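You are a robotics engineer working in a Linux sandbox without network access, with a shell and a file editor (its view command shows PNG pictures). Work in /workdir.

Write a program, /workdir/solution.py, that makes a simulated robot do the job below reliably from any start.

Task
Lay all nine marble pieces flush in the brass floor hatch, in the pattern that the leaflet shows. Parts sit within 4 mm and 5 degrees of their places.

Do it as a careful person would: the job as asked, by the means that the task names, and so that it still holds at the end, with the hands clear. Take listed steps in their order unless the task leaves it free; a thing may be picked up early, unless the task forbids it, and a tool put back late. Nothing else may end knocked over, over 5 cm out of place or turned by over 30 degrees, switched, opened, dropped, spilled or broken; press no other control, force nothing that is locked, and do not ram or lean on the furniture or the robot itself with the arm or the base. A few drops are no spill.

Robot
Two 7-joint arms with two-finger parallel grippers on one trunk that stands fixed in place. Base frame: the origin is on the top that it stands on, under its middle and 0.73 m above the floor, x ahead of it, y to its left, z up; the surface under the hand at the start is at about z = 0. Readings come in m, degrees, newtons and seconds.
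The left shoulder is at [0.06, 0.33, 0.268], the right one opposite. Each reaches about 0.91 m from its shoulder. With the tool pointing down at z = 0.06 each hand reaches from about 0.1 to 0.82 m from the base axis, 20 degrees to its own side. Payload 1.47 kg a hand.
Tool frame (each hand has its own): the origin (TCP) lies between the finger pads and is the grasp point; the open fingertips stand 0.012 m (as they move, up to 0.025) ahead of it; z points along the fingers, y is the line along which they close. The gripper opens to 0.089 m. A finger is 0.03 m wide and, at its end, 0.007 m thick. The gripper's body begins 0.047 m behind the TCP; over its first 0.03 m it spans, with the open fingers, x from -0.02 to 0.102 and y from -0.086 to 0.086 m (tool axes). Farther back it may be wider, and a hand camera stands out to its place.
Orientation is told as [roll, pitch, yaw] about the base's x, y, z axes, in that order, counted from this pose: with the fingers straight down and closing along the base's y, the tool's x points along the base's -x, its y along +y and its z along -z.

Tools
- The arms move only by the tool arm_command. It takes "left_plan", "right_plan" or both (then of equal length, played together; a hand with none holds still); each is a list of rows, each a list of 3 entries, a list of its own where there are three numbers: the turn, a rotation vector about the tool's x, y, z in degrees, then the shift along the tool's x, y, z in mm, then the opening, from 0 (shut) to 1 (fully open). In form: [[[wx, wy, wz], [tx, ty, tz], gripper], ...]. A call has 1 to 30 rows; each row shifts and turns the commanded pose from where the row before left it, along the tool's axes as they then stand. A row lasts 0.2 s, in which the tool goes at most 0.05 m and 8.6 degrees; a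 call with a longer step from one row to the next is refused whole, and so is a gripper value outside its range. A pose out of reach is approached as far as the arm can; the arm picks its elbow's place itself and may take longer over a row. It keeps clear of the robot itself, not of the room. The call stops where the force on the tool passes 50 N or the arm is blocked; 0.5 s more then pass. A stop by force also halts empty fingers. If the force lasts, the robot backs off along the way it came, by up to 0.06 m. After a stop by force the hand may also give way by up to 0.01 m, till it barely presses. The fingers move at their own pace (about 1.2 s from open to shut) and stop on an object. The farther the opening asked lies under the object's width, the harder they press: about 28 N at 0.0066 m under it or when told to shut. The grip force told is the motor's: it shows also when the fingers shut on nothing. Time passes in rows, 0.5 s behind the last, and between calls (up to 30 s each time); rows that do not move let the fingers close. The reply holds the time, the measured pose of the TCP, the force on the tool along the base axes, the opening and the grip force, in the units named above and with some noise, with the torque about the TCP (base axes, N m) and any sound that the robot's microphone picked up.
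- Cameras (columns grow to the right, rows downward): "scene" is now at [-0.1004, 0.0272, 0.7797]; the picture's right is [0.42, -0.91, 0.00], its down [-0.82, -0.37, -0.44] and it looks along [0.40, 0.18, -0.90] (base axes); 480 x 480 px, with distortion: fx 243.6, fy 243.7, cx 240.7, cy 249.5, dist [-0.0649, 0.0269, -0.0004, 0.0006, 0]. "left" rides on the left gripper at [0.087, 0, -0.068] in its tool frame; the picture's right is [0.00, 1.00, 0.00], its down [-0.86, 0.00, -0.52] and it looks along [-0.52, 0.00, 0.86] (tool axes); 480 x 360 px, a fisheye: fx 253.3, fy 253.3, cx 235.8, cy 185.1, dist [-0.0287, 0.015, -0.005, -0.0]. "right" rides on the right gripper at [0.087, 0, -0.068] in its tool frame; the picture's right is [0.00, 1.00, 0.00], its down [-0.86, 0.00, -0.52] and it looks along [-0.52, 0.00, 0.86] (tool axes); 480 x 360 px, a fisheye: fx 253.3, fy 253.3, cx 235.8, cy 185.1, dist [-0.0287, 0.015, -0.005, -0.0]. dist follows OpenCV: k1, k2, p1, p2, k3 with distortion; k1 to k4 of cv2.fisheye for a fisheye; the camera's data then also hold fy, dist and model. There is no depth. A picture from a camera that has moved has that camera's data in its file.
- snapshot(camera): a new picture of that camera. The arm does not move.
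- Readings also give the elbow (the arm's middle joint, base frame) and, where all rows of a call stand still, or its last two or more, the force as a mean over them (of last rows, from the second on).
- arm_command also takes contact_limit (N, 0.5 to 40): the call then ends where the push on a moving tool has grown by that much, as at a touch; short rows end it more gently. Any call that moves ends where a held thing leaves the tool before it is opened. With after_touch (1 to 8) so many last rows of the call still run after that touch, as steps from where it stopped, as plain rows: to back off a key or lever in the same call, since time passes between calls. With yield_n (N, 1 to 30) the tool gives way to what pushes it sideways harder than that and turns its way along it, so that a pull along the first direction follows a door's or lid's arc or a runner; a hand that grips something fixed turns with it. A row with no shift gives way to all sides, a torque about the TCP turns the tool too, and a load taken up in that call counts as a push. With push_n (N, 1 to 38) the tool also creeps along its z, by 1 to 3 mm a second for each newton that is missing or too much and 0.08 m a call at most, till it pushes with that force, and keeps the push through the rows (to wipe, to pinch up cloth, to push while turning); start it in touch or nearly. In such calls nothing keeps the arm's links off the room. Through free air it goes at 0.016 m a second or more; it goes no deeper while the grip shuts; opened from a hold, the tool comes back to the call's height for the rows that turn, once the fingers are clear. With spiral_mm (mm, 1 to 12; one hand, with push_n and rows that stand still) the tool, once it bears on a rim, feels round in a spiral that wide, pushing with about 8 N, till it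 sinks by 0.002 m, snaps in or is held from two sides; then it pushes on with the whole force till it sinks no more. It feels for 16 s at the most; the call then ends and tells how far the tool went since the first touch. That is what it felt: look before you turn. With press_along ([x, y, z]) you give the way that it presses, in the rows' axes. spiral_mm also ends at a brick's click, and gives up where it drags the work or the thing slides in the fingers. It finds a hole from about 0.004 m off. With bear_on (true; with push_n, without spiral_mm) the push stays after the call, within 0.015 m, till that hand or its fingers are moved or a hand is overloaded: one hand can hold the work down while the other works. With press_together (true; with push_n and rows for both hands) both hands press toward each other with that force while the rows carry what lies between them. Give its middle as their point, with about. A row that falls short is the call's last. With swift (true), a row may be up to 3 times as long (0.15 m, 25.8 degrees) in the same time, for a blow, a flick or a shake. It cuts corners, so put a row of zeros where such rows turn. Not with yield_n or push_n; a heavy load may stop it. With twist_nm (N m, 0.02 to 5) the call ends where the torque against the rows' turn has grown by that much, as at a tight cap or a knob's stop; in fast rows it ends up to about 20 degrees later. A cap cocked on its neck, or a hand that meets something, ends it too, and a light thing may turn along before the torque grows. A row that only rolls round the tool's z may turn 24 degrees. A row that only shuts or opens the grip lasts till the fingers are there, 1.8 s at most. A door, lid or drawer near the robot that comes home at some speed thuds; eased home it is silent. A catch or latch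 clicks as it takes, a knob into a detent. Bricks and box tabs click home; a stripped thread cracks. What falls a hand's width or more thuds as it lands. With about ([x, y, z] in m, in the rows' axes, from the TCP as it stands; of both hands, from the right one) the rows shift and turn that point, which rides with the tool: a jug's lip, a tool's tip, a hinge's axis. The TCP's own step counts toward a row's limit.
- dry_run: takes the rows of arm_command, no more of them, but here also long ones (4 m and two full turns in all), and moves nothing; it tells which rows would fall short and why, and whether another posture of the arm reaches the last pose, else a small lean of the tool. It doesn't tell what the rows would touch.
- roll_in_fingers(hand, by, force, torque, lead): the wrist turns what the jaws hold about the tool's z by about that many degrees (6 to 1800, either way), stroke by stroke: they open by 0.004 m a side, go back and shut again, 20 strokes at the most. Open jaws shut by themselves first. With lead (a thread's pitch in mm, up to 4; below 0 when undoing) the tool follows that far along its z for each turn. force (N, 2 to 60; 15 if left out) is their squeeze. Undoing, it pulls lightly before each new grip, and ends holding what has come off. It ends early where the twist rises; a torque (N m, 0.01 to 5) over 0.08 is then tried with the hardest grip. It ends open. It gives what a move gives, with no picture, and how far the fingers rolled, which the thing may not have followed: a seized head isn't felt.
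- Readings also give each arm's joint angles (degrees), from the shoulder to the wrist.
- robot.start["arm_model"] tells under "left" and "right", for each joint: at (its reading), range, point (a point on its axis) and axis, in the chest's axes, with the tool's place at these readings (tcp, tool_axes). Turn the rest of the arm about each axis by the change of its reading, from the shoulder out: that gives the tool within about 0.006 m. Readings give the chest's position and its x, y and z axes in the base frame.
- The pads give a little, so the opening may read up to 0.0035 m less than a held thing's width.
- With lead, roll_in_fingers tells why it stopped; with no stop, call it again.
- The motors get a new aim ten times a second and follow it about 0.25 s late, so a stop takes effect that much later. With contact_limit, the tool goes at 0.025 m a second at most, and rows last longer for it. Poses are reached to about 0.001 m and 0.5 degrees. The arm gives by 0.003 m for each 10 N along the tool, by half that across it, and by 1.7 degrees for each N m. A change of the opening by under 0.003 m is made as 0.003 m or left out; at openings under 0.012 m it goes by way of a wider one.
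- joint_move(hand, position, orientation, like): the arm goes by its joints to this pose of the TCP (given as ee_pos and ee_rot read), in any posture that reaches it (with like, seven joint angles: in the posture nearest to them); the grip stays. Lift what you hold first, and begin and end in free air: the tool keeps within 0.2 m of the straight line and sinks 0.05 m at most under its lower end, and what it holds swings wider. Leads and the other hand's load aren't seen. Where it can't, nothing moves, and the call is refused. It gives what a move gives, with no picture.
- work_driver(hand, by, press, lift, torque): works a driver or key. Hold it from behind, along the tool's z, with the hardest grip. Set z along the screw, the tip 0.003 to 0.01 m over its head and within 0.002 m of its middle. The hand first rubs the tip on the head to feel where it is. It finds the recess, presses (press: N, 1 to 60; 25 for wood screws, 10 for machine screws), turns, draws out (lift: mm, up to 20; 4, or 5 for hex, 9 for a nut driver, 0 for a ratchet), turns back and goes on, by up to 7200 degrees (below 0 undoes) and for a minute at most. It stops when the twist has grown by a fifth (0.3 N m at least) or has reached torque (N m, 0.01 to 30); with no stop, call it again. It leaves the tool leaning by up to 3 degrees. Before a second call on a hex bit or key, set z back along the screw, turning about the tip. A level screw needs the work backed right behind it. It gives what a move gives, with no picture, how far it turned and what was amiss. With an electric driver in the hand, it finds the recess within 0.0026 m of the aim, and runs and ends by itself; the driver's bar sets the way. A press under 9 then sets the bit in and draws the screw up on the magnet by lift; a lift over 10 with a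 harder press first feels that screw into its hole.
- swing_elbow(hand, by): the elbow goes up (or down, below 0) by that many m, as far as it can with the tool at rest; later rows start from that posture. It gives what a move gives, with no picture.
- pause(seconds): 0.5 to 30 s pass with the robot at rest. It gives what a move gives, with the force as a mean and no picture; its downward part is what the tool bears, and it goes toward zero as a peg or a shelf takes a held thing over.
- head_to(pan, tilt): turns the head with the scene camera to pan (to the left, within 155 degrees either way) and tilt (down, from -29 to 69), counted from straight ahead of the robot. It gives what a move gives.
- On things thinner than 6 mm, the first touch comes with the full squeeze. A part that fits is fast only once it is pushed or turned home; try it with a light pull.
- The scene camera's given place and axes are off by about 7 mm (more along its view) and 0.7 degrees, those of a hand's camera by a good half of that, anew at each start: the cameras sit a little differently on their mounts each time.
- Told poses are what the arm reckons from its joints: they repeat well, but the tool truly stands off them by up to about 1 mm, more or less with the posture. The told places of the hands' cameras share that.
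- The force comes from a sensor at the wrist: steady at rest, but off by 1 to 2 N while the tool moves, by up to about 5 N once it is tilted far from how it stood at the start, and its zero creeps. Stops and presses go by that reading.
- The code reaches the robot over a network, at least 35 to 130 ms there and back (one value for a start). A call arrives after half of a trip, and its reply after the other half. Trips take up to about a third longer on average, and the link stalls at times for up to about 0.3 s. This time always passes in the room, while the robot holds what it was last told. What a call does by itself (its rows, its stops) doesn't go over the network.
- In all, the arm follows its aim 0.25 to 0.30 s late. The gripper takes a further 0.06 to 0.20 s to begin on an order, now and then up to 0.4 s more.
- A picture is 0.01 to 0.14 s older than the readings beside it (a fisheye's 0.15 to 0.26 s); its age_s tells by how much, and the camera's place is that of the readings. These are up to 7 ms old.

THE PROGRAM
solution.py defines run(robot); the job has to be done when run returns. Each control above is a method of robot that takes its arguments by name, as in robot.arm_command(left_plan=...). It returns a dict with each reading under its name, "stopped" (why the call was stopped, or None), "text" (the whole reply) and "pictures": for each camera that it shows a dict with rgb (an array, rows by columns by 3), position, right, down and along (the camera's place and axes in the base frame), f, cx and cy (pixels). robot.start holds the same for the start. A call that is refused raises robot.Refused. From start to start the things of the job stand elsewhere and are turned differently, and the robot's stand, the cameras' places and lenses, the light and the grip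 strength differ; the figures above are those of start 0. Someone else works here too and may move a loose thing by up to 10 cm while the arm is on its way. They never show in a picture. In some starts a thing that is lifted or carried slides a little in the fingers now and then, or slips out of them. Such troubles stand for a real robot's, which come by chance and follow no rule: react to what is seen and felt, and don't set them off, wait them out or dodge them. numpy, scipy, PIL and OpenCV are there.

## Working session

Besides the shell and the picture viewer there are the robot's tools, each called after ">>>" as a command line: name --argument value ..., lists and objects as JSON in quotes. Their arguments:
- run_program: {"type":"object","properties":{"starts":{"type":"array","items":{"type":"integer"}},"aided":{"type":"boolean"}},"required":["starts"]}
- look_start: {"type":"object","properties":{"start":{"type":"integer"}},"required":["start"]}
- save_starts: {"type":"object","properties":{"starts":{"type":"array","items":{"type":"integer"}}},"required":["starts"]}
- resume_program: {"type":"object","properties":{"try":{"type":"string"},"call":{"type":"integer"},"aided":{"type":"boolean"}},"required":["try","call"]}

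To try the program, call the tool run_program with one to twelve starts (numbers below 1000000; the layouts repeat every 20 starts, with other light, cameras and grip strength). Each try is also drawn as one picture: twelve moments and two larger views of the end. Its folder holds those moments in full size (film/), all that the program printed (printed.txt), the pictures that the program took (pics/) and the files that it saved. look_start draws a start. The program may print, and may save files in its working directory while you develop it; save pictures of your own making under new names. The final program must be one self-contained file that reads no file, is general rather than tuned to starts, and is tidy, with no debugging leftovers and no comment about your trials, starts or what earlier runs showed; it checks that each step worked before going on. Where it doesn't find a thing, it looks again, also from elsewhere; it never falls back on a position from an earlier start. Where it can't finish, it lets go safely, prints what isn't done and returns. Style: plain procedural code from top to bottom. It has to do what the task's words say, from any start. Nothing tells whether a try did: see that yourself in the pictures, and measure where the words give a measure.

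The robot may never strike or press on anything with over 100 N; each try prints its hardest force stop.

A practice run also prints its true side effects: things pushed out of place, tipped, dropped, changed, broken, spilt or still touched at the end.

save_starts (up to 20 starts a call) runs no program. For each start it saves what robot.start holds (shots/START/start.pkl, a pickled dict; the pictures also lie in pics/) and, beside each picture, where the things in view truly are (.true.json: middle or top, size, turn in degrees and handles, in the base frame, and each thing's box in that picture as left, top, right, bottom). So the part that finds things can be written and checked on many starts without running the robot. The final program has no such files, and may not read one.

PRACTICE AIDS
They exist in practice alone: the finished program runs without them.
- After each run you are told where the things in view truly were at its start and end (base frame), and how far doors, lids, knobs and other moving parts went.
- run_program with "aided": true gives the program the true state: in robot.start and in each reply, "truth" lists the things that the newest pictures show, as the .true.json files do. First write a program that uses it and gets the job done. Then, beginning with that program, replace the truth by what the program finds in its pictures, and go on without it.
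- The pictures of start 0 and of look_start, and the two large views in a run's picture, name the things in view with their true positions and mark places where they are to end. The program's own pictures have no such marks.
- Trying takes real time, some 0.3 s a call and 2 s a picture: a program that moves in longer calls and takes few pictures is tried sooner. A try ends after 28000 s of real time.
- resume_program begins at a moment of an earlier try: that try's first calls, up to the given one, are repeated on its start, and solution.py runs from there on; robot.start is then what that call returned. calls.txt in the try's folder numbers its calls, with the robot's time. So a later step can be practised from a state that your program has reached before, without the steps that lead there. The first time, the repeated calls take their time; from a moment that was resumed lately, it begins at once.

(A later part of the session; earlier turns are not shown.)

>>> run_program --starts '[112,113,114,115,116,117,118,119,148,156,160,168]' --aided true

```text
start 112: the program ran to its end; ended at 813 s after 562 calls; force stops 1, the hardest at 69 N; side effects: none; picture: runs/027_start112/film.png
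truly, at the start (base frame, m): floor hatch middle [0.338, 0.17, 0.011], turned 168.0 degrees; amber border strip middle [0.235, 0.398, 0.016], turned -88.0 degrees; white marble tile middle [0.211, 0.001, 0.016], turned 146.0 degrees; amber border strip middle [0.291, 0.4, 0.016], turned 92.0 degrees; black marble tile middle [0.369, -0.15, 0.016], turned -26.0 degrees; amber border strip middle [0.347, 0.402, 0.016], turned -88.0 degrees; white marble tile middle [0.414, -0.009, 0.014], turned -143.0 degrees; amber border strip middle [0.431, 0.436, 0.015], turned 85.0 degrees; black marble tile middle [0.223, -0.142, 0.016], turned 14.0 degrees; amber diamond middle [0.305, -0.055, 0.016], turned -90.0 degrees; leaflet middle [0.602, 0.169, 0.133], turned -89.0 degrees; blue parts board middle [0.305, -0.055, 0.004], turned -90.0 degrees; blue parts board middle [0.319, 0.401, 0.004], turned -88.0 degrees
truly, at the end (base frame, m): floor hatch middle [0.338, 0.17, 0.011], turned 168.0 degrees; amber border strip middle [0.399, 0.157, 0.014], turned 77.0 degrees; white marble tile middle [0.317, 0.201, 0.014], turned 78.0 degrees; amber border strip middle [0.276, 0.184, 0.014], turned -102.0 degrees; black marble tile middle [0.306, 0.15, 0.014], turned 168.0 degrees; amber border strip middle [0.351, 0.231, 0.014], turned 168.0 degrees; white marble tile middle [0.357, 0.139, 0.014], turned -102.0 degrees; amber border strip middle [0.324, 0.108, 0.014], turned -12.0 degrees; black marble tile middle [0.368, 0.19, 0.014], turned -12.0 degrees; amber diamond middle [0.339, 0.171, 0.014], turned -57.0 degrees; yellow napkin middle [0.287, 0.792, 0.023], its own corners [[0.274, 0.802, 0.007], [0.323, 0.727, 0.005], [0.292, 0.756, 0.046], [0.3, 0.844, 0.005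]], 15% lying open; blue parts board middle [0.319, 0.401, 0.004], turned -88.0 degrees; white linen tub middle [0.3, 0.795, 0.015], turned -90.0 degrees

start 113: the program ran to its end; ended at 902 s after 633 calls; force stops 0; side effects: none; picture: runs/027_start113/film.png
truly, at the start (base frame, m): floor hatch middle [0.331, 0.058, 0.011], turned -92.0 degrees; amber border strip middle [0.213, 0.26, 0.016], turned 54.0 degrees; white marble tile middle [0.227, -0.117, 0.016], turned -56.0 degrees; amber border strip middle [0.295, 0.292, 0.016], turned 85.0 degrees; black marble tile middle [0.365, -0.266, 0.016], turned 30.0 degrees; amber border strip middle [0.351, 0.287, 0.016], turned -95.0 degrees; white marble tile middle [0.401, -0.099, 0.016], turned -25.0 degrees; amber border strip middle [0.428, 0.333, 0.016], turned -104.0 degrees; black marble tile middle [0.217, -0.304, 0.008], turned -51.0 degrees; amber diamond middle [0.312, -0.163, 0.016], turned -98.0 degrees; leaflet middle [0.596, 0.067, 0.133], turned -91.0 degrees; blue parts board middle [0.312, -0.163, 0.004], turned -98.0 degrees
truly, at the end (base frame, m): floor hatch middle [0.331, 0.058, 0.011], turned -92.0 degrees; amber border strip middle [0.329, -0.005, 0.014], turned -2.0 degrees; white marble tile middle [0.356, 0.032, 0.014], turned -92.0 degrees; amber border strip middle [0.316, 0.187, 0.013], turned 175.0 degrees; black marble tile middle [0.301, 0.033, 0.014], turned 178.0 degrees; amber border strip middle [0.334, 0.121, 0.014], turned 178.0 degrees; white marble tile middle [0.305, 0.085, 0.014], turned 88.0 degrees; amber border strip middle [0.394, 0.056, 0.014], turned 88.0 degrees; black marble tile middle [0.357, 0.083, 0.014], turned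 -3.0 degrees; amber diamond middle [0.332, 0.058, 0.014], turned 43.0 degrees; yellow napkin middle [0.287, 0.692, 0.023], its own corners [[0.274, 0.702, 0.007], [0.323, 0.627, 0.005], [0.292, 0.656, 0.046], [0.3, 0.744, 0.005]], 15% lying open; white linen tub middle [0.3, 0.695, 0.015], turned -90.0 degrees; blue parts board middle [0.323, 0.29, 0.004], turned -95.0 degrees

start 114: the program ran to its end; ended at 1522 s after 949 calls; force stops 2, the hardest at 73 N; side effects: none; picture: runs/027_start114/film.png
truly, at the start (base frame, m): floor hatch middle [0.343, 0.173, 0.011], turned -92.0 degrees; amber border strip middle [0.231, 0.38, 0.016], turned -90.0 degrees; white marble tile middle [0.247, -0.001, 0.016], turned 106.0 degrees; amber border strip middle [0.286, 0.408, 0.016], turned -91.0 degrees; black marble tile middle [0.395, -0.135, 0.016], turned 86.0 degrees; amber border strip middle [0.343, 0.38, 0.016], turned -90.0 degrees; white marble tile middle [0.418, -0.024, 0.014], turned 88.0 degrees; amber border strip middle [0.399, 0.38, 0.016], turned -90.0 degrees; black marble tile middle [0.178, -0.228, 0.008], turned -2.0 degrees; amber diamond middle [0.305, -0.044, 0.016], turned -97.0 degrees; blue parts board middle [0.305, -0.044, 0.004], turned -97.0 degrees; leaflet middle [0.59, 0.199, 0.133], turned -83.0 degrees; blue parts board middle [0.315, 0.38, 0.004], turned -90.0 degrees
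truly, at the end (base frame, m): floor hatch middle [0.343, 0.173, 0.011], turned -92.0 degrees; amber border strip middle [0.373, 0.058, 0.012], turned -8.0 degrees; white marble tile middle [0.247, -0.001, 0.016], turned 106.0 degrees; amber border strip middle [0.28, 0.176, 0.014], turned -92.0 degrees; black marble tile middle [0.395, -0.136, 0.016], turned 86.0 degrees; amber border strip middle [0.406, 0.171, 0.014], turned 88.0 degrees; white marble tile middle [0.419, -0.025, 0.014], turned 88.0 degrees; amber border strip middle [0.346, 0.235, 0.014], turned 178.0 degrees; black marble tile middle [0.178, -0.228, 0.008], turned -2.0 degrees; amber diamond middle [0.305, -0.044, 0.016], turned -97.0 degrees; yellow napkin middle [0.287, 0.792, 0.023], its own corners [[0.274, 0.802, 0.007], [0.323, 0.727, 0.005], [0.292, 0.756, 0.046], [0.3, 0.844, 0.005]], 15% lying open; blue parts board middle [0.315, 0.38, 0.004], turned -90.0 degrees; white linen tub middle [0.3, 0.795, 0.015], turned -90.0 degrees

start 115: the program ran to its end; ended at 724 s after 505 calls; force stops 0; side effects: none; picture: runs/027_start115/film.png
truly, at the start (base frame, m): floor hatch middle [0.3, 0.215, 0.011], turned -90.0 degrees; amber border strip middle [0.2, 0.485, 0.015], turned 110.0 degrees; white marble tile middle [0.228, 0.014, 0.016], turned 63.0 degrees; amber border strip middle [0.287, 0.43, 0.016], turned 90.0 degrees; black marble tile middle [0.389, -0.054, 0.016], turned 43.0 degrees; amber border strip middle [0.343, 0.43, 0.016], turned -90.0 degrees; white marble tile middle [0.399, 0.073, 0.016], turned -148.0 degrees; amber border strip middle [0.421, 0.377, 0.016], turned 98.0 degrees; black marble tile middle [0.205, -0.094, 0.015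], turned 80.0 degrees; amber diamond middle [0.294, -0.007, 0.016], turned 152.0 degrees; blue parts board middle [0.304, 0.003, 0.004], turned -95.0 degrees; leaflet middle [0.598, 0.21, 0.133], turned -85.0 degrees; blue parts board middle [0.315, 0.43, 0.004], turned -90.0 degrees
truly, at the end (base frame, m): floor hatch middle [0.3, 0.215, 0.011], turned -90.0 degrees; amber border strip middle [0.3, 0.152, 0.014], turned 0.0 degrees; white marble tile middle [0.274, 0.241, 0.014], turned 90.0 degrees; amber border strip middle [0.237, 0.215, 0.014], turned -90.0 degrees; black marble tile middle [0.274, 0.189, 0.014], turned 180.0 degrees; amber border strip middle [0.363, 0.215, 0.014], turned 90.0 degrees; white marble tile middle [0.326, 0.189, 0.014], turned -90.0 degrees; amber border strip middle [0.301, 0.278, 0.014], turned 180.0 degrees; black marble tile middle [0.325, 0.241, 0.014], turned 0.0 degrees; amber diamond middle [0.3, 0.215, 0.014], turned -135.0 degrees; blue parts board middle [0.315, 0.43, 0.004], turned -90.0 degrees; yellow napkin middle [0.287, 0.842, 0.023], its own corners [[0.274, 0.852, 0.007], [0.323, 0.777, 0.005], [0.292, 0.806, 0.046], [0.3, 0.894, 0.005]], 15% lying open; white linen tub middle [0.3, 0.845, 0.015], turned -90.0 degrees

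start 116: the program ran to its end; ended at 598 s after 400 calls; force stops 0; side effects: none; picture: runs/027_start116/film.png
truly, at the start (base frame, m): floor hatch middle [0.347, 0.068, 0.011], turned 173.0 degrees; amber border strip middle [0.231, 0.28, 0.016], turned -90.0 degrees; white marble tile middle [0.247, -0.106, 0.016], turned 6.0 degrees; amber border strip middle [0.287, 0.28, 0.016], turned 90.0 degrees; black marble tile middle [0.324, -0.224, 0.016], turned 48.0 degrees; amber border strip middle [0.343, 0.28, 0.016], turned -90.0 degrees; white marble tile middle [0.373, -0.118, 0.016], turned 56.0 degrees; amber border strip middle [0.399, 0.28, 0.016], turned -90.0 degrees; black marble tile middle [0.232, -0.254, 0.016], turned -8.0 degrees; amber diamond middle [0.313, -0.159, 0.016], turned -84.0 degrees; leaflet middle [0.585, 0.011, 0.133], turned -90.0 degrees; blue parts board middle [0.313, -0.159, 0.004], turned -84.0 degrees; blue parts board middle [0.315, 0.28, 0.004], turned -90.0 degrees
truly, at the end (base frame, m): floor hatch middle [0.347, 0.068, 0.011], turned 173.0 degrees; amber border strip middle [0.355, 0.13, 0.014], turned 173.0 degrees; white marble tile middle [0.325, 0.097, 0.014], turned 83.0 degrees; amber border strip middle [0.284, 0.075, 0.014], turned -97.0 degrees; black marble tile middle [0.318, 0.045, 0.014], turned 173.0 degrees; amber border strip middle [0.41, 0.059, 0.014], turned 83.0 degrees; white marble tile middle [0.37, 0.038, 0.014], turned -97.0 degrees; amber border strip middle [0.339, 0.005, 0.014], turned -7.0 degrees; black marble tile middle [0.375, 0.09, 0.014], turned -6.0 degrees; amber diamond middle [0.348, 0.066, 0.014], turned -142.0 degrees; yellow napkin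 middle [0.287, 0.692, 0.023], its own corners [[0.274, 0.702, 0.007], [0.323, 0.627, 0.005], [0.292, 0.656, 0.046], [0.3, 0.744, 0.005]], 15% lying open; white linen tub middle [0.3, 0.695, 0.015], turned -90.0 degrees; blue parts board middle [0.315, 0.28, 0.004], turned -90.0 degrees

start 117: the program ran to its end; ended at 508 s after 365 calls; force stops 0; side effects: none; picture: runs/027_start117/film.png
truly, at the start (base frame, m): floor hatch middle [0.324, 0.156, 0.011], turned -92.0 degrees; amber border strip middle [0.231, 0.411, 0.016], turned -98.0 degrees; white marble tile middle [0.244, -0.014, 0.016], turned 40.0 degrees; amber border strip middle [0.282, 0.358, 0.016], turned 77.0 degrees; black marble tile middle [0.403, -0.106, 0.016], turned -124.0 degrees; amber border strip middle [0.342, 0.396, 0.016], turned -98.0 degrees; white marble tile middle [0.414, 0.001, 0.015], turned -94.0 degrees; amber border strip middle [0.416, 0.367, 0.016], turned 88.0 degrees; black marble tile middle [0.25, -0.214, 0.008], turned -131.0 degrees; amber diamond middle [0.309, -0.048, 0.016], turned -90.0 degrees; leaflet middle [0.566, 0.129, 0.133], turned -86.0 degrees; blue parts board middle [0.309, -0.048, 0.004], turned -90.0 degrees; blue parts board middle [0.315, 0.4, 0.004], turned -98.0 degrees
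truly, at the end (base frame, m): floor hatch middle [0.324, 0.156, 0.011], turned -92.0 degrees; amber border strip middle [0.325, 0.219, 0.014], turned 178.0 degrees; white marble tile middle [0.298, 0.182, 0.014], turned 88.0 degrees; amber border strip middle [0.261, 0.157, 0.014], turned -92.0 degrees; black marble tile middle [0.297, 0.13, 0.014], turned 178.0 degrees; amber border strip middle [0.387, 0.154, 0.014], turned 88.0 degrees; white marble tile middle [0.349, 0.129, 0.014], turned -92.0 degrees; amber border strip middle [0.323, 0.093, 0.014], turned -2.0 degrees; black marble tile middle [0.351, 0.181, 0.014], turned -2.0 degrees; amber diamond middle [0.324, 0.157, 0.014], turned 133.0 degrees; yellow napkin middle [0.287, 0.792, 0.023], its own corners [[0.274, 0.802, 0.007], [0.323, 0.727, 0.005], [0.292, 0.756, 0.046], [0.3, 0.844, 0.005]], 15% lying open; blue parts board middle [0.315, 0.4, 0.004], turned -98.0 degrees; white linen tub middle [0.3, 0.795, 0.015], turned -90.0 degrees

start 118: the program ran to its end; ended at 554 s after 383 calls; force stops 0; side effects: none; picture: runs/027_start118/film.png
truly, at the start (base frame, m): floor hatch middle [0.309, 0.133, 0.011], turned -94.0 degrees; amber border strip middle [0.231, 0.33, 0.016], turned -90.0 degrees; white marble tile middle [0.275, -0.017, 0.016], turned 41.0 degrees; amber border strip middle [0.287, 0.33, 0.016], turned 90.0 degrees; black marble tile middle [0.396, -0.205, 0.016], turned 37.0 degrees; amber border strip middle [0.343, 0.33, 0.016], turned -90.0 degrees; white marble tile middle [0.394, -0.014, 0.016], turned -99.0 degrees; amber border strip middle [0.42, 0.315, 0.016], turned -68.0 degrees; black marble tile middle [0.243, -0.2, 0.016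], turned 113.0 degrees; amber diamond middle [0.305, -0.105, 0.016], turned -90.0 degrees; leaflet middle [0.598, 0.1, 0.133], turned -89.0 degrees; blue parts board middle [0.305, -0.105, 0.004], turned -90.0 degrees; blue parts board middle [0.315, 0.33, 0.004], turned -90.0 degrees
truly, at the end (base frame, m): floor hatch middle [0.309, 0.133, 0.011], turned -94.0 degrees; amber border strip middle [0.313, 0.196, 0.014], turned 176.0 degrees; white marble tile middle [0.284, 0.16, 0.014], turned 86.0 degrees; amber border strip middle [0.246, 0.137, 0.014], turned -94.0 degrees; black marble tile middle [0.281, 0.109, 0.014], turned 176.0 degrees; amber border strip middle [0.372, 0.129, 0.014], turned 86.0 degrees; white marble tile middle [0.333, 0.105, 0.014], turned -94.0 degrees; amber border strip middle [0.304, 0.07, 0.014], turned -4.0 degrees; black marble tile middle [0.335, 0.157, 0.014], turned -3.0 degrees; amber diamond middle [0.309, 0.133, 0.014], turned 133.0 degrees; yellow napkin middle [0.287, 0.742, 0.023], its own corners [[0.274, 0.752, 0.007], [0.323, 0.677, 0.005], [0.292, 0.706, 0.046], [0.3, 0.794, 0.005]], 15% lying open; white linen tub middle [0.3, 0.745, 0.015], turned -90.0 degrees; blue parts board middle [0.315, 0.33, 0.004], turned -90.0 degrees

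start 119: the program ran to its end; ended at 523 s after 376 calls; force stops 0; side effects: none; picture: runs/027_start119/film.png
truly, at the start (base frame, m): floor hatch middle [0.3, 0.165, 0.011], turned -90.0 degrees; amber border strip middle [0.198, 0.324, 0.015], turned 52.0 degrees; white marble tile middle [0.207, 0.029, 0.016], turned 38.0 degrees; amber border strip middle [0.287, 0.38, 0.016], turned 90.0 degrees; black marble tile middle [0.339, -0.141, 0.016], turned -72.0 degrees; amber border strip middle [0.343, 0.38, 0.016], turned -90.0 degrees; white marble tile middle [0.402, 0.006, 0.016], turned -44.0 degrees; amber border strip middle [0.399, 0.38, 0.016], turned -90.0 degrees; black marble tile middle [0.241, -0.146, 0.016], turned -113.0 degrees; amber diamond middle [0.292, 0.019, 0.016], turned -85.0 degrees; leaflet middle [0.568, 0.193, 0.133], turned -89.0 degrees; blue parts board middle [0.305, -0.055, 0.004], turned -90.0 degrees; blue parts board middle [0.315, 0.38, 0.004], turned -90.0 degrees
truly, at the end (base frame, m): floor hatch middle [0.3, 0.165, 0.011], turned -90.0 degrees; amber border strip middle [0.3, 0.102, 0.014], turned 0.0 degrees; white marble tile middle [0.274, 0.191, 0.014], turned 90.0 degrees; amber border strip middle [0.3, 0.228, 0.014], turned -180.0 degrees; black marble tile middle [0.274, 0.139, 0.014], turned -180.0 degrees; amber border strip middle [0.237, 0.165, 0.014], turned -90.0 degrees; white marble tile middle [0.326, 0.139, 0.014], turned -90.0 degrees; amber border strip middle [0.363, 0.166, 0.014], turned 90.0 degrees; black marble tile middle [0.326, 0.191, 0.014], turned 0.0 degrees; amber diamond middle [0.301, 0.166, 0.014], turned 135.0 degrees; yellow napkin middle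 [0.287, 0.792, 0.023], its own corners [[0.274, 0.802, 0.007], [0.323, 0.727, 0.005], [0.292, 0.756, 0.046], [0.3, 0.844, 0.005]], 15% lying open; blue parts board middle [0.315, 0.38, 0.004], turned -90.0 degrees; white linen tub middle [0.3, 0.795, 0.015], turned -90.0 degrees

start 148: the program ran to its end; ended at 682 s after 479 calls; force stops 0; side effects: none; picture: runs/027_start148/film.png
truly, at the start (base frame, m): floor hatch middle [0.269, 0.119, 0.011], turned 176.0 degrees; amber border strip middle [0.181, 0.33, 0.016], turned -90.0 degrees; white marble tile middle [0.209, -0.023, 0.016], turned 125.0 degrees; amber border strip middle [0.237, 0.33, 0.016], turned 90.0 degrees; black marble tile middle [0.348, -0.146, 0.016], turned -142.0 degrees; amber border strip middle [0.293, 0.33, 0.016], turned -90.0 degrees; white marble tile middle [0.361, -0.019, 0.015], turned -113.0 degrees; amber border strip middle [0.349, 0.33, 0.016], turned -90.0 degrees; black marble tile middle [0.166, -0.152, 0.016], turned -63.0 degrees; amber diamond middle [0.255, -0.105, 0.016], turned -90.0 degrees; leaflet middle [0.522, 0.165, 0.133], turned -90.0 degrees; blue parts board middle [0.255, -0.105, 0.004], turned -90.0 degrees; blue parts board middle [0.265, 0.33, 0.004], turned -90.0 degrees
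truly, at the end (base frame, m): floor hatch middle [0.269, 0.119, 0.011], turned 176.0 degrees; amber border strip middle [0.265, 0.056, 0.014], turned -4.0 degrees; white marble tile middle [0.245, 0.147, 0.014], turned 86.0 degrees; amber border strip middle [0.273, 0.182, 0.014], turned 176.0 degrees; black marble tile middle [0.241, 0.095, 0.014], turned 176.0 degrees; amber border strip middle [0.207, 0.124, 0.014], turned -94.0 degrees; white marble tile middle [0.293, 0.091, 0.014], turned -94.0 degrees; amber border strip middle [0.332, 0.114, 0.014], turned 86.0 degrees; black marble tile middle [0.295, 0.142, 0.014], turned -5.0 degrees; amber diamond middle [0.269, 0.118, 0.014], turned 131.0 degrees; yellow napkin middle [0.237, 0.742, 0.023], its own corners [[0.224, 0.752, 0.007], [0.273, 0.677, 0.005], [0.242, 0.706, 0.046], [0.25, 0.794, 0.005]], 15% lying open; white linen tub middle [0.25, 0.745, 0.015], turned -90.0 degrees; blue parts board middle [0.265, 0.33, 0.004], turned -90.0 degrees

start 156: the program ran to its end; ended at 580 s after 420 calls; force stops 0; side effects: none; picture: runs/027_start156/film.png
truly, at the start (base frame, m): floor hatch middle [0.347, 0.068, 0.011], turned 173.0 degrees; amber border strip middle [0.231, 0.28, 0.016], turned -90.0 degrees; white marble tile middle [0.247, -0.106, 0.016], turned 6.0 degrees; amber border strip middle [0.287, 0.28, 0.016], turned 90.0 degrees; black marble tile middle [0.324, -0.224, 0.016], turned 48.0 degrees; amber border strip middle [0.343, 0.28, 0.016], turned -90.0 degrees; white marble tile middle [0.373, -0.118, 0.016], turned 56.0 degrees; amber border strip middle [0.399, 0.28, 0.016], turned -90.0 degrees; black marble tile middle [0.232, -0.254,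 0.016], turned -8.0 degrees; amber diamond middle [0.313, -0.159, 0.016], turned -84.0 degrees; leaflet middle [0.585, 0.011, 0.133], turned -90.0 degrees; blue parts board middle [0.315, 0.28, 0.004], turned -90.0 degrees; blue parts board middle [0.313, -0.159, 0.004], turned -84.0 degrees
truly, at the end (base frame, m): floor hatch middle [0.347, 0.068, 0.011], turned 173.0 degrees; amber border strip middle [0.339, 0.005, 0.014], turned -7.0 degrees; white marble tile middle [0.324, 0.097, 0.014], turned 83.0 degrees; amber border strip middle [0.285, 0.076, 0.014], turned -97.0 degrees; black marble tile middle [0.318, 0.045, 0.014], turned 173.0 degrees; amber border strip middle [0.41, 0.059, 0.014], turned 83.0 degrees; white marble tile middle [0.37, 0.038, 0.014], turned -97.0 degrees; amber border strip middle [0.356, 0.13, 0.014], turned 173.0 degrees; black marble tile middle [0.376, 0.09, 0.014], turned -7.0 degrees; amber diamond middle [0.349, 0.068, 0.014], turned 127.0 degrees; yellow napkin middle [0.287, 0.692, 0.023], its own corners [[0.274, 0.702, 0.007], [0.323, 0.627, 0.005], [0.292, 0.656, 0.046], [0.3, 0.744, 0.005]], 15% lying open; white linen tub middle [0.3, 0.695, 0.015], turned -90.0 degrees; blue parts board middle [0.315, 0.28, 0.004], turned -90.0 degrees

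start 160: the program ran to its end; ended at 564 s after 389 calls; force stops 0; side effects: none; picture: runs/027_start160/film.png
truly, at the start (base frame, m): floor hatch middle [0.324, 0.23, 0.011], turned -178.0 degrees; amber border strip middle [0.185, 0.489, 0.016], turned -101.0 degrees; white marble tile middle [0.172, 0.068, 0.016], turned -86.0 degrees; amber border strip middle [0.24, 0.479, 0.016], turned 79.0 degrees; black marble tile middle [0.343, -0.112, 0.015], turned 175.0 degrees; amber border strip middle [0.295, 0.469, 0.016], turned -101.0 degrees; white marble tile middle [0.357, 0.019, 0.016], turned -15.0 degrees; amber border strip middle [0.367, 0.461, 0.016], turned -88.0 degrees; black marble tile middle [0.148, -0.054, 0.014], turned 2.0 degrees; amber diamond middle [0.243, -0.012, 0.016], turned 94.0 degrees; leaflet middle [0.553, 0.169, 0.133], turned -92.0 degrees; blue parts board middle [0.255, -0.005, 0.004], turned -90.0 degrees; blue parts board middle [0.268, 0.474, 0.004], turned -101.0 degrees
truly, at the end (base frame, m): floor hatch middle [0.324, 0.23, 0.011], turned -178.0 degrees; amber border strip middle [0.321, 0.293, 0.014], turned -178.0 degrees; white marble tile middle [0.297, 0.255, 0.014], turned 92.0 degrees; amber border strip middle [0.261, 0.228, 0.014], turned -88.0 degrees; black marble tile middle [0.299, 0.203, 0.014], turned -178.0 degrees; amber border strip middle [0.387, 0.233, 0.014], turned 92.0 degrees; white marble tile middle [0.351, 0.205, 0.014], turned -88.0 degrees; amber border strip middle [0.326, 0.167, 0.014], turned 2.0 degrees; black marble tile middle [0.348, 0.257, 0.014], turned 3.0 degrees; amber diamond middle [0.324, 0.231, 0.014], turned -133.0 degrees; blue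 parts board middle [0.268, 0.474, 0.004], turned -101.0 degrees; yellow napkin middle [0.237, 0.842, 0.023], its own corners [[0.224, 0.852, 0.007], [0.273, 0.777, 0.005], [0.242, 0.806, 0.046], [0.25, 0.894, 0.005]], 15% lying open; white linen tub middle [0.25, 0.845, 0.015], turned -90.0 degrees

start 168: the program ran to its end; ended at 565 s after 393 calls; force stops 0; side effects: none; picture: runs/027_start168/film.png
truly, at the start (base frame, m): floor hatch middle [0.269, 0.119, 0.011], turned 176.0 degrees; amber border strip middle [0.181, 0.33, 0.016], turned -90.0 degrees; white marble tile middle [0.209, -0.023, 0.016], turned 125.0 degrees; amber border strip middle [0.237, 0.33, 0.016], turned 90.0 degrees; black marble tile middle [0.348, -0.146, 0.016], turned -142.0 degrees; amber border strip middle [0.293, 0.33, 0.016], turned -90.0 degrees; white marble tile middle [0.361, -0.019, 0.015], turned -113.0 degrees; amber border strip middle [0.349, 0.33, 0.016], turned -90.0 degrees; black marble tile middle [0.166, -0.152, 0.016], turned -63.0 degrees; amber diamond middle [0.255, -0.105, 0.016], turned -90.0 degrees; leaflet middle [0.522, 0.165, 0.133], turned -90.0 degrees; blue parts board middle [0.255, -0.105, 0.004], turned -90.0 degrees; blue parts board middle [0.265, 0.33, 0.004], turned -90.0 degrees
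truly, at the end (base frame, m): floor hatch middle [0.269, 0.119, 0.011], turned 176.0 degrees; amber border strip middle [0.265, 0.056, 0.014], turned -4.0 degrees; white marble tile middle [0.245, 0.146, 0.014], turned 86.0 degrees; amber border strip middle [0.274, 0.182, 0.014], turned 176.0 degrees; black marble tile middle [0.242, 0.095, 0.014], turned 176.0 degrees; amber border strip middle [0.207, 0.123, 0.014], turned -94.0 degrees; white marble tile middle [0.294, 0.092, 0.014], turned -94.0 degrees; amber border strip middle [0.332, 0.115, 0.014], turned 86.0 degrees; black marble tile middle [0.296, 0.144, 0.014], turned -4.0 degrees; amber diamond middle [0.27, 0.12, 0.014], turned 131.0 degrees; yellow napkin middle [0.237, 0.742, 0.023], its own corners [[0.224, 0.752, 0.007], [0.273, 0.677, 0.005], [0.242, 0.706, 0.046], [0.25, 0.794, 0.005]], 15% lying open; white linen tub middle [0.25, 0.745, 0.015], turned -90.0 degrees; blue parts board middle [0.265, 0.33, 0.004], turned -90.0 degrees
```

```bash
cd /workdir; W=175 ./ev 027 | awk '/^==/{n=0} {n++; if(n<46) print}'
```

```text
== 112
#166 pick (left, 5, [0.0 0.0 23.9|y0.0]) -> None 
   #348 arm_command right [0.3226, 0.07, 0.078] w 0.0141 F [0.1, -0.3, 0.5] the held thing left the tool; the commanded pose is now the measured one []
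#354 search (diamond) -> None 
#354 best_plan ((0), (8)) -> (0, right, [-0.0 -17.6 24.2|y-90.0 r0.0 p45.0], None) 
#363 pick (right, 0, [-0.0 -17.6 24.2|y-90.0 r0.0 p45.0]) -> None 
#372 pick (left, 0, [0.0 0.0 23.9|y-90.0]) -> None 
#383 pick (left, 0, [0.0 0.0 23.9|y-90.0]) -> None 
#383 best_plan ((0), (8)) -> (0, left, [-0.0 -12.4 25.0|y-90.0 r0.0 p30.0], None) 
#386 pick (left, 0, [-0.0 -12.4 25.0|y-90.0 r0.0 p30.0]) -> None 
#475 search (diamond) -> None 
#480 pick (left, 0, [0.0 0.0 23.9|y0.0]) -> None 
#496 pick (right, 0, [0.0 0.0 23.9|y0.0]) -> None 
#496 best_plan ((0), (8)) -> (0, right, [-12.4 0.0 25.0|y180.0 r0.0 p30.0], None) 
   #503 arm_command right [0.3206, -0.0183, 0.0381] w 0.0359 F [-0.3, 0.0, 0.7] the force on the tool passed its limit at 69 N (the readings are from after the []
#506 pick (right, 0, [-12.4 0.0 25.0|y180.0 r0.0 p30.0]) -> None 
   #513 dry left hand would fall short: row 20, 21, 22, 23 (row 20: joint 5, 6 at its end (1 is at the shoulder); short by 0.001 m and 13.0 degrees; another posture of the arm
END calls 562 real 976 laid [1, 0, 2, 3, 5, 4, 7, 6, 8]
== 113
   #71 arm_command left [0.2854, 0.139, 0.0772] w 0.0123 F [0.4, 0.1, 0.1] the held thing left the tool; the commanded pose is now the measured one []
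#77 search (strip) -> None 
#150 pick (left, 6, [0.0 0.0 23.9|y0.0]) -> None 
#166 pick (right, 6, [0.0 0.0 23.9|y0.0]) -> None 
#181 pick (left, 5, [15.0 0.0 23.9|y0.0]) -> None 
#215 set_aside (left, strip, [-29.9 0.0 25.2|y0.0 r0.0 p-0.2]) -> None ((strip, [315.4 193.6 15.8|y178.0 r-0.2 p0.1]))
#228 pick (left, 6, [0.0 0.0 23.9|y0.0]) -> None 
#233 pick (left, 6, [0.0 0.0 23.9|y0.0]) -> None 
#242 pick (right, 6, [0.0 0.0 23.9|y0.0]) -> None 
#245 pick (right, 6, [0.0 0.0 23.9|y0.0]) -> None 
#248 pick (right, 6, [-15.0 0.0 23.9|y0.0]) -> None 
#263 pick (left, 6, [0.0 0.0 23.9|y0.0]) -> None 
#284 search (strip) -> None 
#284 best_plan ((6), (2, 3)) -> (6, left, [0.0 0.0 27.9|y0.0], None) 
#287 pick (left, 6, [0.0 0.0 27.9|y0.0]) -> None 
#297 pick (left, 6, [0.0 0.0 23.9|y0.0]) -> None 
#297 best_plan ((6), (2, 3)) -> None 
#297 best_drag (strip, [267.2 37.9 17.4|y-92.2], ((strip, [268.0 60.8 14.0|y-91.9]), (strip, [393.0 56.7 14.0|y88.1]), (black, [215.2 -304.8 6.7|y-51.1]), (black, [362.8 -267.
#309 drag_clear (6) -> None 
#315 search (strip) -> None 
#322 pick (right, 6, [0.0 0.0 23.9|y0.0]) -> None 
   #443 arm_command left [0.2703, -0.0572, 0.0774] w 0.0371 F [0.1, -0.2, 0.2] the held thing left the tool; the commanded pose is now the measured one []
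#449 search (white) -> None 
   #462 arm_command left [0.2786, -0.0435, 0.0782] w 0.0374 F [0.0, 0.1, 0.3] the held thing left the tool; the commanded pose is now the measured one []
#468 search (white) -> None 
#541 best_plan ((0), (6)) -> (0, right, [0.0 5.9 22.0|y-90.0 r0.0 p-15.0], None) 
#548 pick (right, 0, [0.0 5.9 22.0|y-90.0 r0.0 p-15.0]) -> None 
   #561 arm_command right [0.3215, -0.1512, 0.0791] w 0.0371 F [0.1, -0.3, -0.5] the held thing left the tool; the commanded pose is now the measured one []
#567 search (black) -> None 
END calls 633 real 1132 laid [1, 0, 2, 3, 5, 4, 7, 6, 8]
== 114
   #153 dry left hand would fall short: row 10 (row 10: the arm would meet the robot's body; short by 0.007 m and 0.0 degrees; another posture of the arm reaches the last pose
#184 follow_hatch (view184, 0.0012) -> False [342.3 171.9 22.0|y-2.4]
#191 set_aside (left, strip, [-30.0 0.0 23.8|y0.0 r0.0 p-0.2]) -> None ((strip, [360.1 50.8 16.0|y-2.0 r-0.1 p-0.0]))
   #214 arm_command left [0.363, 0.0764, 0.0507] w 0.0339 F [-0.3, 0.6, 0.4] the force on the tool passed its limit at 73 N (the readings are from after the  []
#215 pick (left, 5, [0.0 0.0 23.9|y0.0]) -> None 
#224 pick (left, 5, [30.0 0.0 23.9|y0.0]) -> None 
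#239 pick (right, 5, [30.0 0.0 23.9|y0.0]) -> None 
#239 best_plan ((5), (3)) -> (5, right, [45.0 0.0 27.9|y0.0], None) 
#248 pick (right, 5, [45.0 0.0 27.9|y0.0]) -> None 
#263 pick (left, 5, [45.0 -0.0 23.9|y180.0]) -> None 
#263 best_plan ((5), (3)) -> (5, left, [30.0 -0.0 27.9|y180.0], None) 
   #271 arm_command left [0.3932, 0.0758, 0.0517] w 0.0339 F [-0.1, 0.0, 0.2] the force on the tool passed its limit at 50 N (the readings are from after the  []
#272 pick (left, 5, [30.0 -0.0 27.9|y180.0]) -> None 
#272 best_plan ((5), (3)) -> (5, right, [30.0 -0.0 27.9|y180.0], None) 
#281 pick (right, 5, [30.0 -0.0 27.9|y180.0]) -> None 
#281 best_plan ((5), (3)) -> None 
#281 best_drag (strip, [361.0 60.5 12.6|y-7.1 r-28.3 p-0.2], ((strip, [279.9 174.5 14.0|y-92.4]), (strip, [404.8 169.2 14.0|y87.6]), (strip, [345.0 234.3 14.0|y177.6]), (black
#287 drag_clear (5) -> None 
#293 search (strip) -> None 
#302 pick (right, 5, [30.0 0.0 23.9|y0.0]) -> None 
#302 best_plan ((5), (3)) -> (5, left, [45.0 0.0 27.9|y0.0], None) 
#319 pick (left, 5, [45.0 0.0 27.9|y0.0]) -> None 
#328 pick (right, 5, [30.0 -0.0 23.9|y180.0]) -> None 
#430 search (strip) -> None 
#441 pick (left, 5, [30.0 0.0 23.9|y0.0]) -> None 
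#450 pick (left, 5, [30.0 0.0 23.9|y0.0]) -> None 
#450 best_plan ((5), (3)) -> (5, left, [15.0 0.0 27.9|y0.0], None) 
#459 pick (left, 5, [15.0 0.0 27.9|y0.0]) -> None 
#476 pick (right, 5, [30.0 0.0 23.9|y0.0]) -> None 
#476 best_plan ((5), (3)) -> None 
#476 best_drag (strip, [361.0 60.1 13.2|y-7.3 r-27.6 p0.5], ((strip, [279.9 174.5 14.0|y-92.4]), (strip, [404.8 169.2 14.0|y87.6]), (strip, [345.0 234.3 14.0|y177.6]), (black,
#482 drag_clear (5) -> None 
#488 search (strip) -> None 
#497 pick (right, 5, [15.0 0.0 23.9|y0.0]) -> None 
#506 pick (right, 5, [45.0 0.0 23.9|y0.0]) -> None 
#521 pick (left, 5, [45.0 0.0 23.9|y0.0]) -> None 
#530 pick (right, 5, [45.0 -0.0 23.9|y180.0]) -> None 
#545 pick (right, 5, [30.0 0.0 23.9|y0.0]) -> None 
#554 pick (right, 5, [45.0 0.0 23.9|y0.0]) -> None 
#569 pick (left, 5, [45.0 0.0 23.9|y0.0]) -> None 
#584 pick (right, 5, [15.0 0.0 23.9|y0.0]) -> None 
#593 pick (right, 5, [45.0 0.0 23.9|y0.0]) -> None 
#608 pick (left, 5, [45.0 0.0 23.9|y0.0]) -> None 
#618 pick (left, 5, [15.0 -0.0 23.9|y180.0]) -> None 
== 115
#73 pick (left, 8, [0.0 0.0 23.9|y0.0]) -> None 
   #74 dry left hand would fall short: row 2, 3, 4, 5 (row 2: joint 2, 4 at its end (1 is at the shoulder); short by 0.021 m and 0.0 degrees; another posture of the arm reache
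   #177 dry left hand would fall short: row 19 (row 19: joint 2, 4 at its end (1 is at the shoulder); short by 0.034 m and 0.0 degrees; another posture of the arm reaches the 
   #197 arm_command left [0.2463, 0.4461, 0.0775] w 0.0121 F [0.4, 0.1, -0.2] the held thing left the tool; the commanded pose is now the measured one []
#224 search (strip) -> None 
#239 search (strip) -> None 
#242 pick (left, 5, [-30.0 0.0 23.9|y0.0]) -> None 
#245 pick (left, 5, [-45.0 0.0 23.9|y0.0]) -> None 
   #294 arm_command left [0.2291, 0.0125, 0.0565] w 0.0374 F [0.3, -0.1, -0.1] the held thing left the tool; the commanded pose is now the measured one []
#300 search (white) -> None 
   #422 arm_command right [0.2667, -0.211, 0.0781] w 0.0367 F [-0.7, 0.3, -0.9] the held thing left the tool; the commanded pose is now the measured one []
#428 search (black) -> None 
END calls 505 real 907 laid [1, 0, 2, 3, 5, 4, 7, 6, 8]
== 116
   #303 dry right hand would fall short: row 10 (row 10: the arm would meet the robot's body; short by 0.01 m and 0.0 degrees; another posture of the arm reaches the last pose
   #355 arm_command right [0.3289, -0.0453, 0.0781] w 0.014 F [-0.2, 0.2, 0.4] the held thing left the tool; the commanded pose is now the measured one []
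#361 search (diamond) -> None 
END calls 400 real 759 laid [1, 0, 2, 3, 5, 4, 7, 6, 8]
== 117
END calls 365 real 662 laid [1, 0, 2, 3, 5, 4, 7, 6, 8]
== 118
   #310 arm_command right [0.2829, -0.0283, 0.0786] w 0.0367 F [-0.1, 0.1, -0.5] the held thing left the tool; the commanded pose is now the measured one []
#316 search (black) -> None 
END calls 383 real 712 laid [1, 0, 2, 3, 5, 4, 7, 6, 8]
== 119
#152 best_plan ((5), (3)) -> (5, left, [17.6 0.0 24.2|y0.0 r0.0 p45.0], None) 
#170 set_aside (left, strip, [-4.5 0.0 29.7|y0.0 r0.0 p-45.1]) -> None ((strip, [270.2 359.9 16.4|y51.9 r-0.1 p-0.1]))
END calls 376 real 681 laid [1, 0, 2, 3, 5, 4, 7, 6, 8]
== 148
   #103 arm_command left [0.3435, 0.3048, 0.0778] w 0.0122 F [-0.1, 0.4, 0.4] the held thing left the tool; the commanded pose is now the measured one []
#109 search (strip) -> None 
   #123 arm_command left [0.3356, 0.2679, 0.0781] w 0.0125 F [-0.1, 0.3, 0.5] the held thing left the tool; the commanded pose is now the measured one []
#129 search (strip) -> None 
#197 best_plan ((5), (3)) -> (5, left, [-32.6 0.0 24.2|y180.0 r0.0 p45.0], None) 
   #198 dry left hand would fall short: row 3 (row 3: joint 2, 4 at its end (1 is at the shoulder); short by 0.037 m and 9.0 degrees; another posture of the arm reaches the la
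#219 set_aside (left, strip, [6.1 -0.0 40.4|y180.0 r0.0 p44.9]) -> None ((strip, [270.4 328.8 16.0|y-89.8]))
#393 press_home (right, 6) -> False 
#399 search (black) -> None 
#427 seat (right, diamond, [270.9 119.5 48.7|y-139.2 r0.1 p1.3]) -> False 
#438 seat (right, diamond, [271.4 119.7 48.6|y-139.1 r0.0 p0.9]) -> False 
#449 seat (right, diamond, [272.0 120.6 48.7|y-139.1 r0.1 p1.4]) -> False 
END calls 479 real 890 laid [1, 0, 2, 3, 5, 4, 7, 6, 8]
== 156
   #155 dry left hand would fall short: row 10 (row 10: the arm would meet the robot's body; short by 0.009 m and 0.0 degrees; another posture of the arm reaches the last pose
   #167 dry left hand would fall short: row 12 (row 12: the arm would meet the robot's body; short by 0.006 m and 0.0 degrees; another posture of the arm reaches the last pose
   #297 arm_command left [0.3278, -0.0559, 0.0783] w 0.0372 F [0.1, 0.5, -0.2] the held thing left the tool; the commanded pose is now the measured one []
#303 search (black) -> None 
   #341 dry right hand would fall short: row 10 (row 10: the arm would meet the robot's body; short by 0.01 m and 0.0 degrees; another posture of the arm reaches the last pose
END calls 420 real 744 laid [1, 0, 2, 3, 5, 4, 7, 6, 8]
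== 160
#292 best_plan ((0), (6)) -> (0, left, [5.9 -0.0 22.0|y180.0 r0.0 p-15.0], None) 
#310 set_aside (left, black, [-0.5 0.0 22.9|y180.0 r0.0 p-15.1]) -> None ((black, [181.1 -100.1 15.3|y1.7]))
END calls 389 real 708 laid [1, 0, 2, 3, 5, 4, 7, 6, 8]
== 168
#158 best_plan ((5), (3)) -> (5, left, [-47.6 0.0 24.2|y180.0 r0.0 p45.0], None) 
   #159 dry left hand would fall short: row 3, 4 (row 3: joint 2, 4 at its end (1 is at the shoulder); short by 0.052 m and 12.0 degrees; another posture of the arm reaches th
#180 set_aside (left, strip, [16.9 -0.0 50.2|y180.0 r0.0 p44.9]) -> None ((strip, [269.6 329.1 16.0|y-90.1 r-0.1 p-0.1]))
END calls 393 real 724 laid [1, 0, 2, 3, 5, 4, 7, 6, 8]
```

```bash
cd /workdir && W=210 ./q 027 114 165 284 | grep -v "      w \|creep.*True" | head -110
```

```text
   #167 TRUTH [('strip', (0.346, 0.236, 0.014), 178.0, 0)]
#167 sight_piece ((view167), 5) -> True ([230.0 380.6 19.8|y-90.3], 0.7399)
#169 sight_piece ((view167, view169), 5) -> True ([230.6 380.0 17.0|y-90.1], 0.7624)
#171 sight_piece ((view167, view169, view171), 5) -> True ([230.5 380.0 17.0|y-90.2], 0.7989)
#175 pick (left, 5, [-30.0 0.0 23.9|y0.0]) -> [-30.0 0.0 23.8|y0.0 r0.0 p-0.2] 
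#178 raise_elbow (left) -> None [28.4, -30.8, -18.6, 171.8, -14.7, 38.5, 113.6]
   #182 TRUTH [('strip', (0.341, 0.122, 0.05), -3.0, 0)]
#182 sight_held (view182, strip, [-30.0 0.0 23.8|y0.0 r0.0 p-0.2]) -> [-30.2 -1.2 23.4|y0.4 r-0.1 p0.3] 
#182 follow_hatch (view182, 0.003) -> True [342.3 171.9 22.0|y-2.4]
   #184 TRUTH [('strip', (0.34, 0.111, 0.034), -2.0, 1)]
#184 sight_held (view184, strip, [-30.2 -1.2 23.4|y0.4 r-0.1 p0.3]) -> [-30.1 -1.1 23.4|y0.6 r-0.2 p0.5] 
#184 follow_hatch (view184, 0.0012) -> False [342.3 171.9 22.0|y-2.4]
   #188 arm_command left [0.3302, 0.0519, 0.0399] w 0.0243 F [-0.2, 0.3, 0.1] TOUCH
#188 creep (left, ([330.2 52.0 29.8|y-2.1 r-0.1 p0.1]), 2.5) -> False [-7.1 -120.4 17.9|y0.4 r-0.1 p0.2] w0.0243[-0.2, 0.3, 0.1]
#191 set_aside (left, strip, [-30.0 0.0 23.8|y0.0 r0.0 p-0.2]) -> None ((strip, [360.1 50.8 16.0|y-2.0 r-0.1 p-0.0]))
#196 snug (left, 1) -> True 
#201 snug (left, 0) -> True 
#206 snug (left, 2) -> True 
#206 lay (left, strip, [-30.0 0.0 23.8|y0.0 r0.0 p-0.2], 3) -> None (1, 0, 2)
#206 advance () -> None ====================
#206 best_plan ((5), (3)) -> (5, left, [0.0 0.0 23.9|y0.0], 3) 
   #209 TRUTH [('strip', (0.36, 0.059, 0.012), -7.0, 29)]
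#209 sight_piece ((view209), 5) -> True ([354.2 52.2 26.8|y-7.6], 0.5593)
#211 sight_piece ((view209, view211), 5) -> True ([357.4 58.3 17.1|y-7.5 r-20.2 p0.7], 0.6511)
#213 sight_piece ((view209, view211, view213), 5) -> True ([360.1 57.3 12.0|y-7.7 r-28.2 p-0.4], 0.8007)
   #214 arm_command left [0.363, 0.0764, 0.0507] w 0.0339 F [-0.3, 0.6, 0.4] the force on the tool passed its limit at 73 N (the readings are from after the  []
#214 creep (left, ([362.3 75.1 45.5|y-7.7 r-28.2 p-0.4]), 4, 0.015) -> False [24.7 -94.5 28.7|y-5.4 r-26.8 p-0.1] w0.0339[-0.3, 0.6, 0.4]
#215 pick (left, 5, [0.0 0.0 23.9|y0.0]) -> None 
#215 advance () -> None ====================
#215 best_plan ((5), (3)) -> (5, left, [30.0 0.0 23.9|y0.0], 3) 
#218 sight_piece ((view218), 5) -> True ([359.7 59.7 18.9|y-8.5 r-18.3 p2.1], 0.7845)
#220 sight_piece ((view218, view220), 5) -> True ([360.0 57.4 11.6|y-7.5 r-27.5 p-0.6], 0.7872)
#222 sight_piece ((view218, view220, view222), 5) -> True ([359.8 57.6 11.8|y-7.5 r-28.3 p-0.4], 0.8055)
   #223 arm_command left [0.3925, 0.0737, 0.0512] w 0.0339 F [-0.2, 0.2, 1.8] TOUCH
#223 creep (left, ([391.7 71.6 45.4|y-7.5 r-28.3 p-0.4]), 4, 0.015) -> False [54.3 -95.9 29.2|y-5.1 r-27.4 p-0.7] w0.0339[-0.2, 0.2, 1.8]
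#224 pick (left, 5, [30.0 0.0 23.9|y0.0]) -> None 
#224 advance () -> None ====================
#224 best_plan ((5), (3)) -> (5, right, [30.0 0.0 23.9|y0.0], 3) 
#228 raise_elbow (left) -> None [-28.9, -39.1, -20.5, 136.6, -13.1, 81.1, -133.1]
#230 raise_elbow (right) -> None [1.0, -47.4, 8.4, 142.9, 6.4, 84.4, -83.7]
   #233 TRUTH [('strip', (0.346, 0.235, 0.014), 178.0, 0)]
#233 sight_piece ((view233), 5) -> True ([359.9 62.1 21.7|y-8.6 r-21.8 p4.7], 0.7968)
#235 sight_piece ((view233, view235), 5) -> True ([360.8 60.3 13.1|y-7.2 r-27.5 p0.3], 0.8629)
#237 sight_piece ((view233, view235, view237), 5) -> True ([360.9 60.1 12.9|y-7.3 r-26.9 p0.6], 0.8675)
   #238 arm_command right [0.3939, 0.0759, 0.0504] w 0.0344 F [0.2, -0.4, 0.1] TOUCH
#238 creep (right, ([393.2 73.3 46.4|y-7.3 r-26.9 p0.6]), 4, 0.015) -> False [55.6 -93.7 28.4|y-4.6 r-26.6 p0.2] w0.0344[0.2, -0.4, 0.1]
#239 pick (right, 5, [30.0 0.0 23.9|y0.0]) -> None 
#239 advance () -> None ====================
#239 best_plan ((5), (3)) -> (5, right, [45.0 0.0 27.9|y0.0], None) 
#242 sight_piece ((view242), 5) -> True ([361.3 59.5 12.0|y-7.2 r-28.6 p0.5], 0.8707)
#244 sight_piece ((view242, view244), 5) -> True ([361.2 59.6 12.5|y-7.2 r-28.0 p0.3], 0.8354)
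#246 sight_piece ((view242, view244, view246), 5) -> True ([361.3 59.5 12.4|y-7.1 r-27.3 p0.2], 0.7913)
   #247 arm_command right [0.4085, 0.0726, 0.0511] w 0.0344 F [0.0, -0.4, 0.4] TOUCH
#247 creep (right, ([408.5 72.9 49.6|y-7.1 r-27.3 p0.2]), 4, 0.015) -> False [70.3 -96.4 29.1|y-4.5 r-27.4 p0.0] w0.0344[0.0, -0.4, 0.4]
#248 pick (right, 5, [45.0 0.0 27.9|y0.0]) -> None 
#248 advance () -> None ====================
#248 best_plan ((5), (3)) -> (5, left, [45.0 -0.0 23.9|y180.0], 3) 
#252 raise_elbow (right) -> None [-30.4, -39.0, -19.6, 136.7, -12.6, 81.1, -133.8]
#254 raise_elbow (left) -> None [-9.1, -49.2, 15.2, 142.7, 11.4, 85.7, -89.9]
#257 sight_piece ((view257), 5) -> True ([359.7 56.7 10.5|y-8.1 r-30.0 p-0.4], 0.9201)
#259 sight_piece ((view257, view259), 5) -> True ([360.8 57.4 11.4|y-7.4 r-28.9 p-1.2], 0.7972)
#261 sight_piece ((view257, view259, view261), 5) -> True ([360.1 57.8 11.6|y-8.0 r-29.7 p-0.3], 0.8171)
   #262 arm_command left [0.4074, 0.0737, 0.052] w 0.0339 F [-0.4, 0.3, 1.1] TOUCH
#262 creep (left, ([407.1 70.2 44.7|y172.0 r29.7 p0.3]), 4, 0.015) -> False [69.2 -95.3 30.0|y174.6 r29.4 p0.4] w0.0339[-0.4, 0.3, 1.1]
#263 pick (left, 5, [45.0 -0.0 23.9|y180.0]) -> None 
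#263 advance () -> None ====================
#263 best_plan ((5), (3)) -> (5, left, [30.0 -0.0 27.9|y180.0], None) 
#266 sight_piece ((view266), 5) -> True ([360.6 56.8 11.0|y-7.8 r-30.4 p-0.7], 0.92)
#268 sight_piece ((view266, view268), 5) -> True ([360.8 57.6 11.7|y-7.4 r-28.8 p-1.0], 0.7685)
#270 sight_piece ((view266, view268, view270), 5) -> True ([360.6 57.8 11.8|y-7.7 r-29.4 p-0.6], 0.809)
   #271 arm_command left [0.3932, 0.0758, 0.0517] w 0.0339 F [-0.1, 0.0, 0.2] the force on the tool passed its limit at 50 N (the readings are from after the  []
#271 creep (left, ([392.8 74.2 48.7|y172.3 r29.4 p0.6]), 4, 0.015) -> False [54.9 -93.8 29.7|y174.7 r29.1 p0.5] w0.0339[-0.1, 0.0, 0.2]
#272 pick (left, 5, [30.0 -0.0 27.9|y180.0]) -> None 
#272 advance () -> None ====================
#272 best_plan ((5), (3)) -> (5, right, [30.0 -0.0 27.9|y180.0], None) 
#276 raise_elbow (left) -> None [-50.8, -36.6, -4.8, 137.2, -3.1, 79.4, -143.8]
#278 raise_elbow (right) -> None [7.2, -46.9, 4.6, 142.9, 3.3, 83.9, -79.9]
#281 note_pieces ((view281), arr) -> None ((black, [180.9 -229.1 7.3|y-1.6]), (black, [396.8 -134.7 16.6|y86.1]), (white, [247.8 -1.4 13.9|y105.6]), (white, [419.7 -23.8 14.0|y88.1 r12.7 p-1.2]), (diamond, [306
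#281 sight_piece ((view281), 5) -> False ([275.6 147.5 12.0|y88.2], 0.7016)
#281 pick (right, 5, [30.0 -0.0 27.9|y180.0]) -> None 
#281 advance () -> None ====================
#281 best_plan ((5), (3)) -> None 
#281 best_drag (strip, [361.0 60.5 12.6|y-7.1 r-28.3 p-0.2], ((strip, [279.9 174.5 14.0|y-92.4]), (strip, [404.8 169.2 14.0|y87.6]), (strip, [345.0 234.3 14.0|y177.6]), (black, [180.9 -229.1 7.3|y-1.6]), (black
   #284 arm_command right [0.3615, 0.0649, 0.046] w 0.0 F [0.0, -0.4, 0.5] TOUCH
#284 creep (right, ([361.5 64.3 38.8|y-7.1]), 3, 0.002) -> False [23.7 -106.1 24.0|y-4.9 r0.2 p0.2] w0.0000[0.0, -0.4, 0.5]
#284 touch (strip, [361.0 60.5 12.6|y-7.1 r-28.3 p-0.2]) -> right 
```

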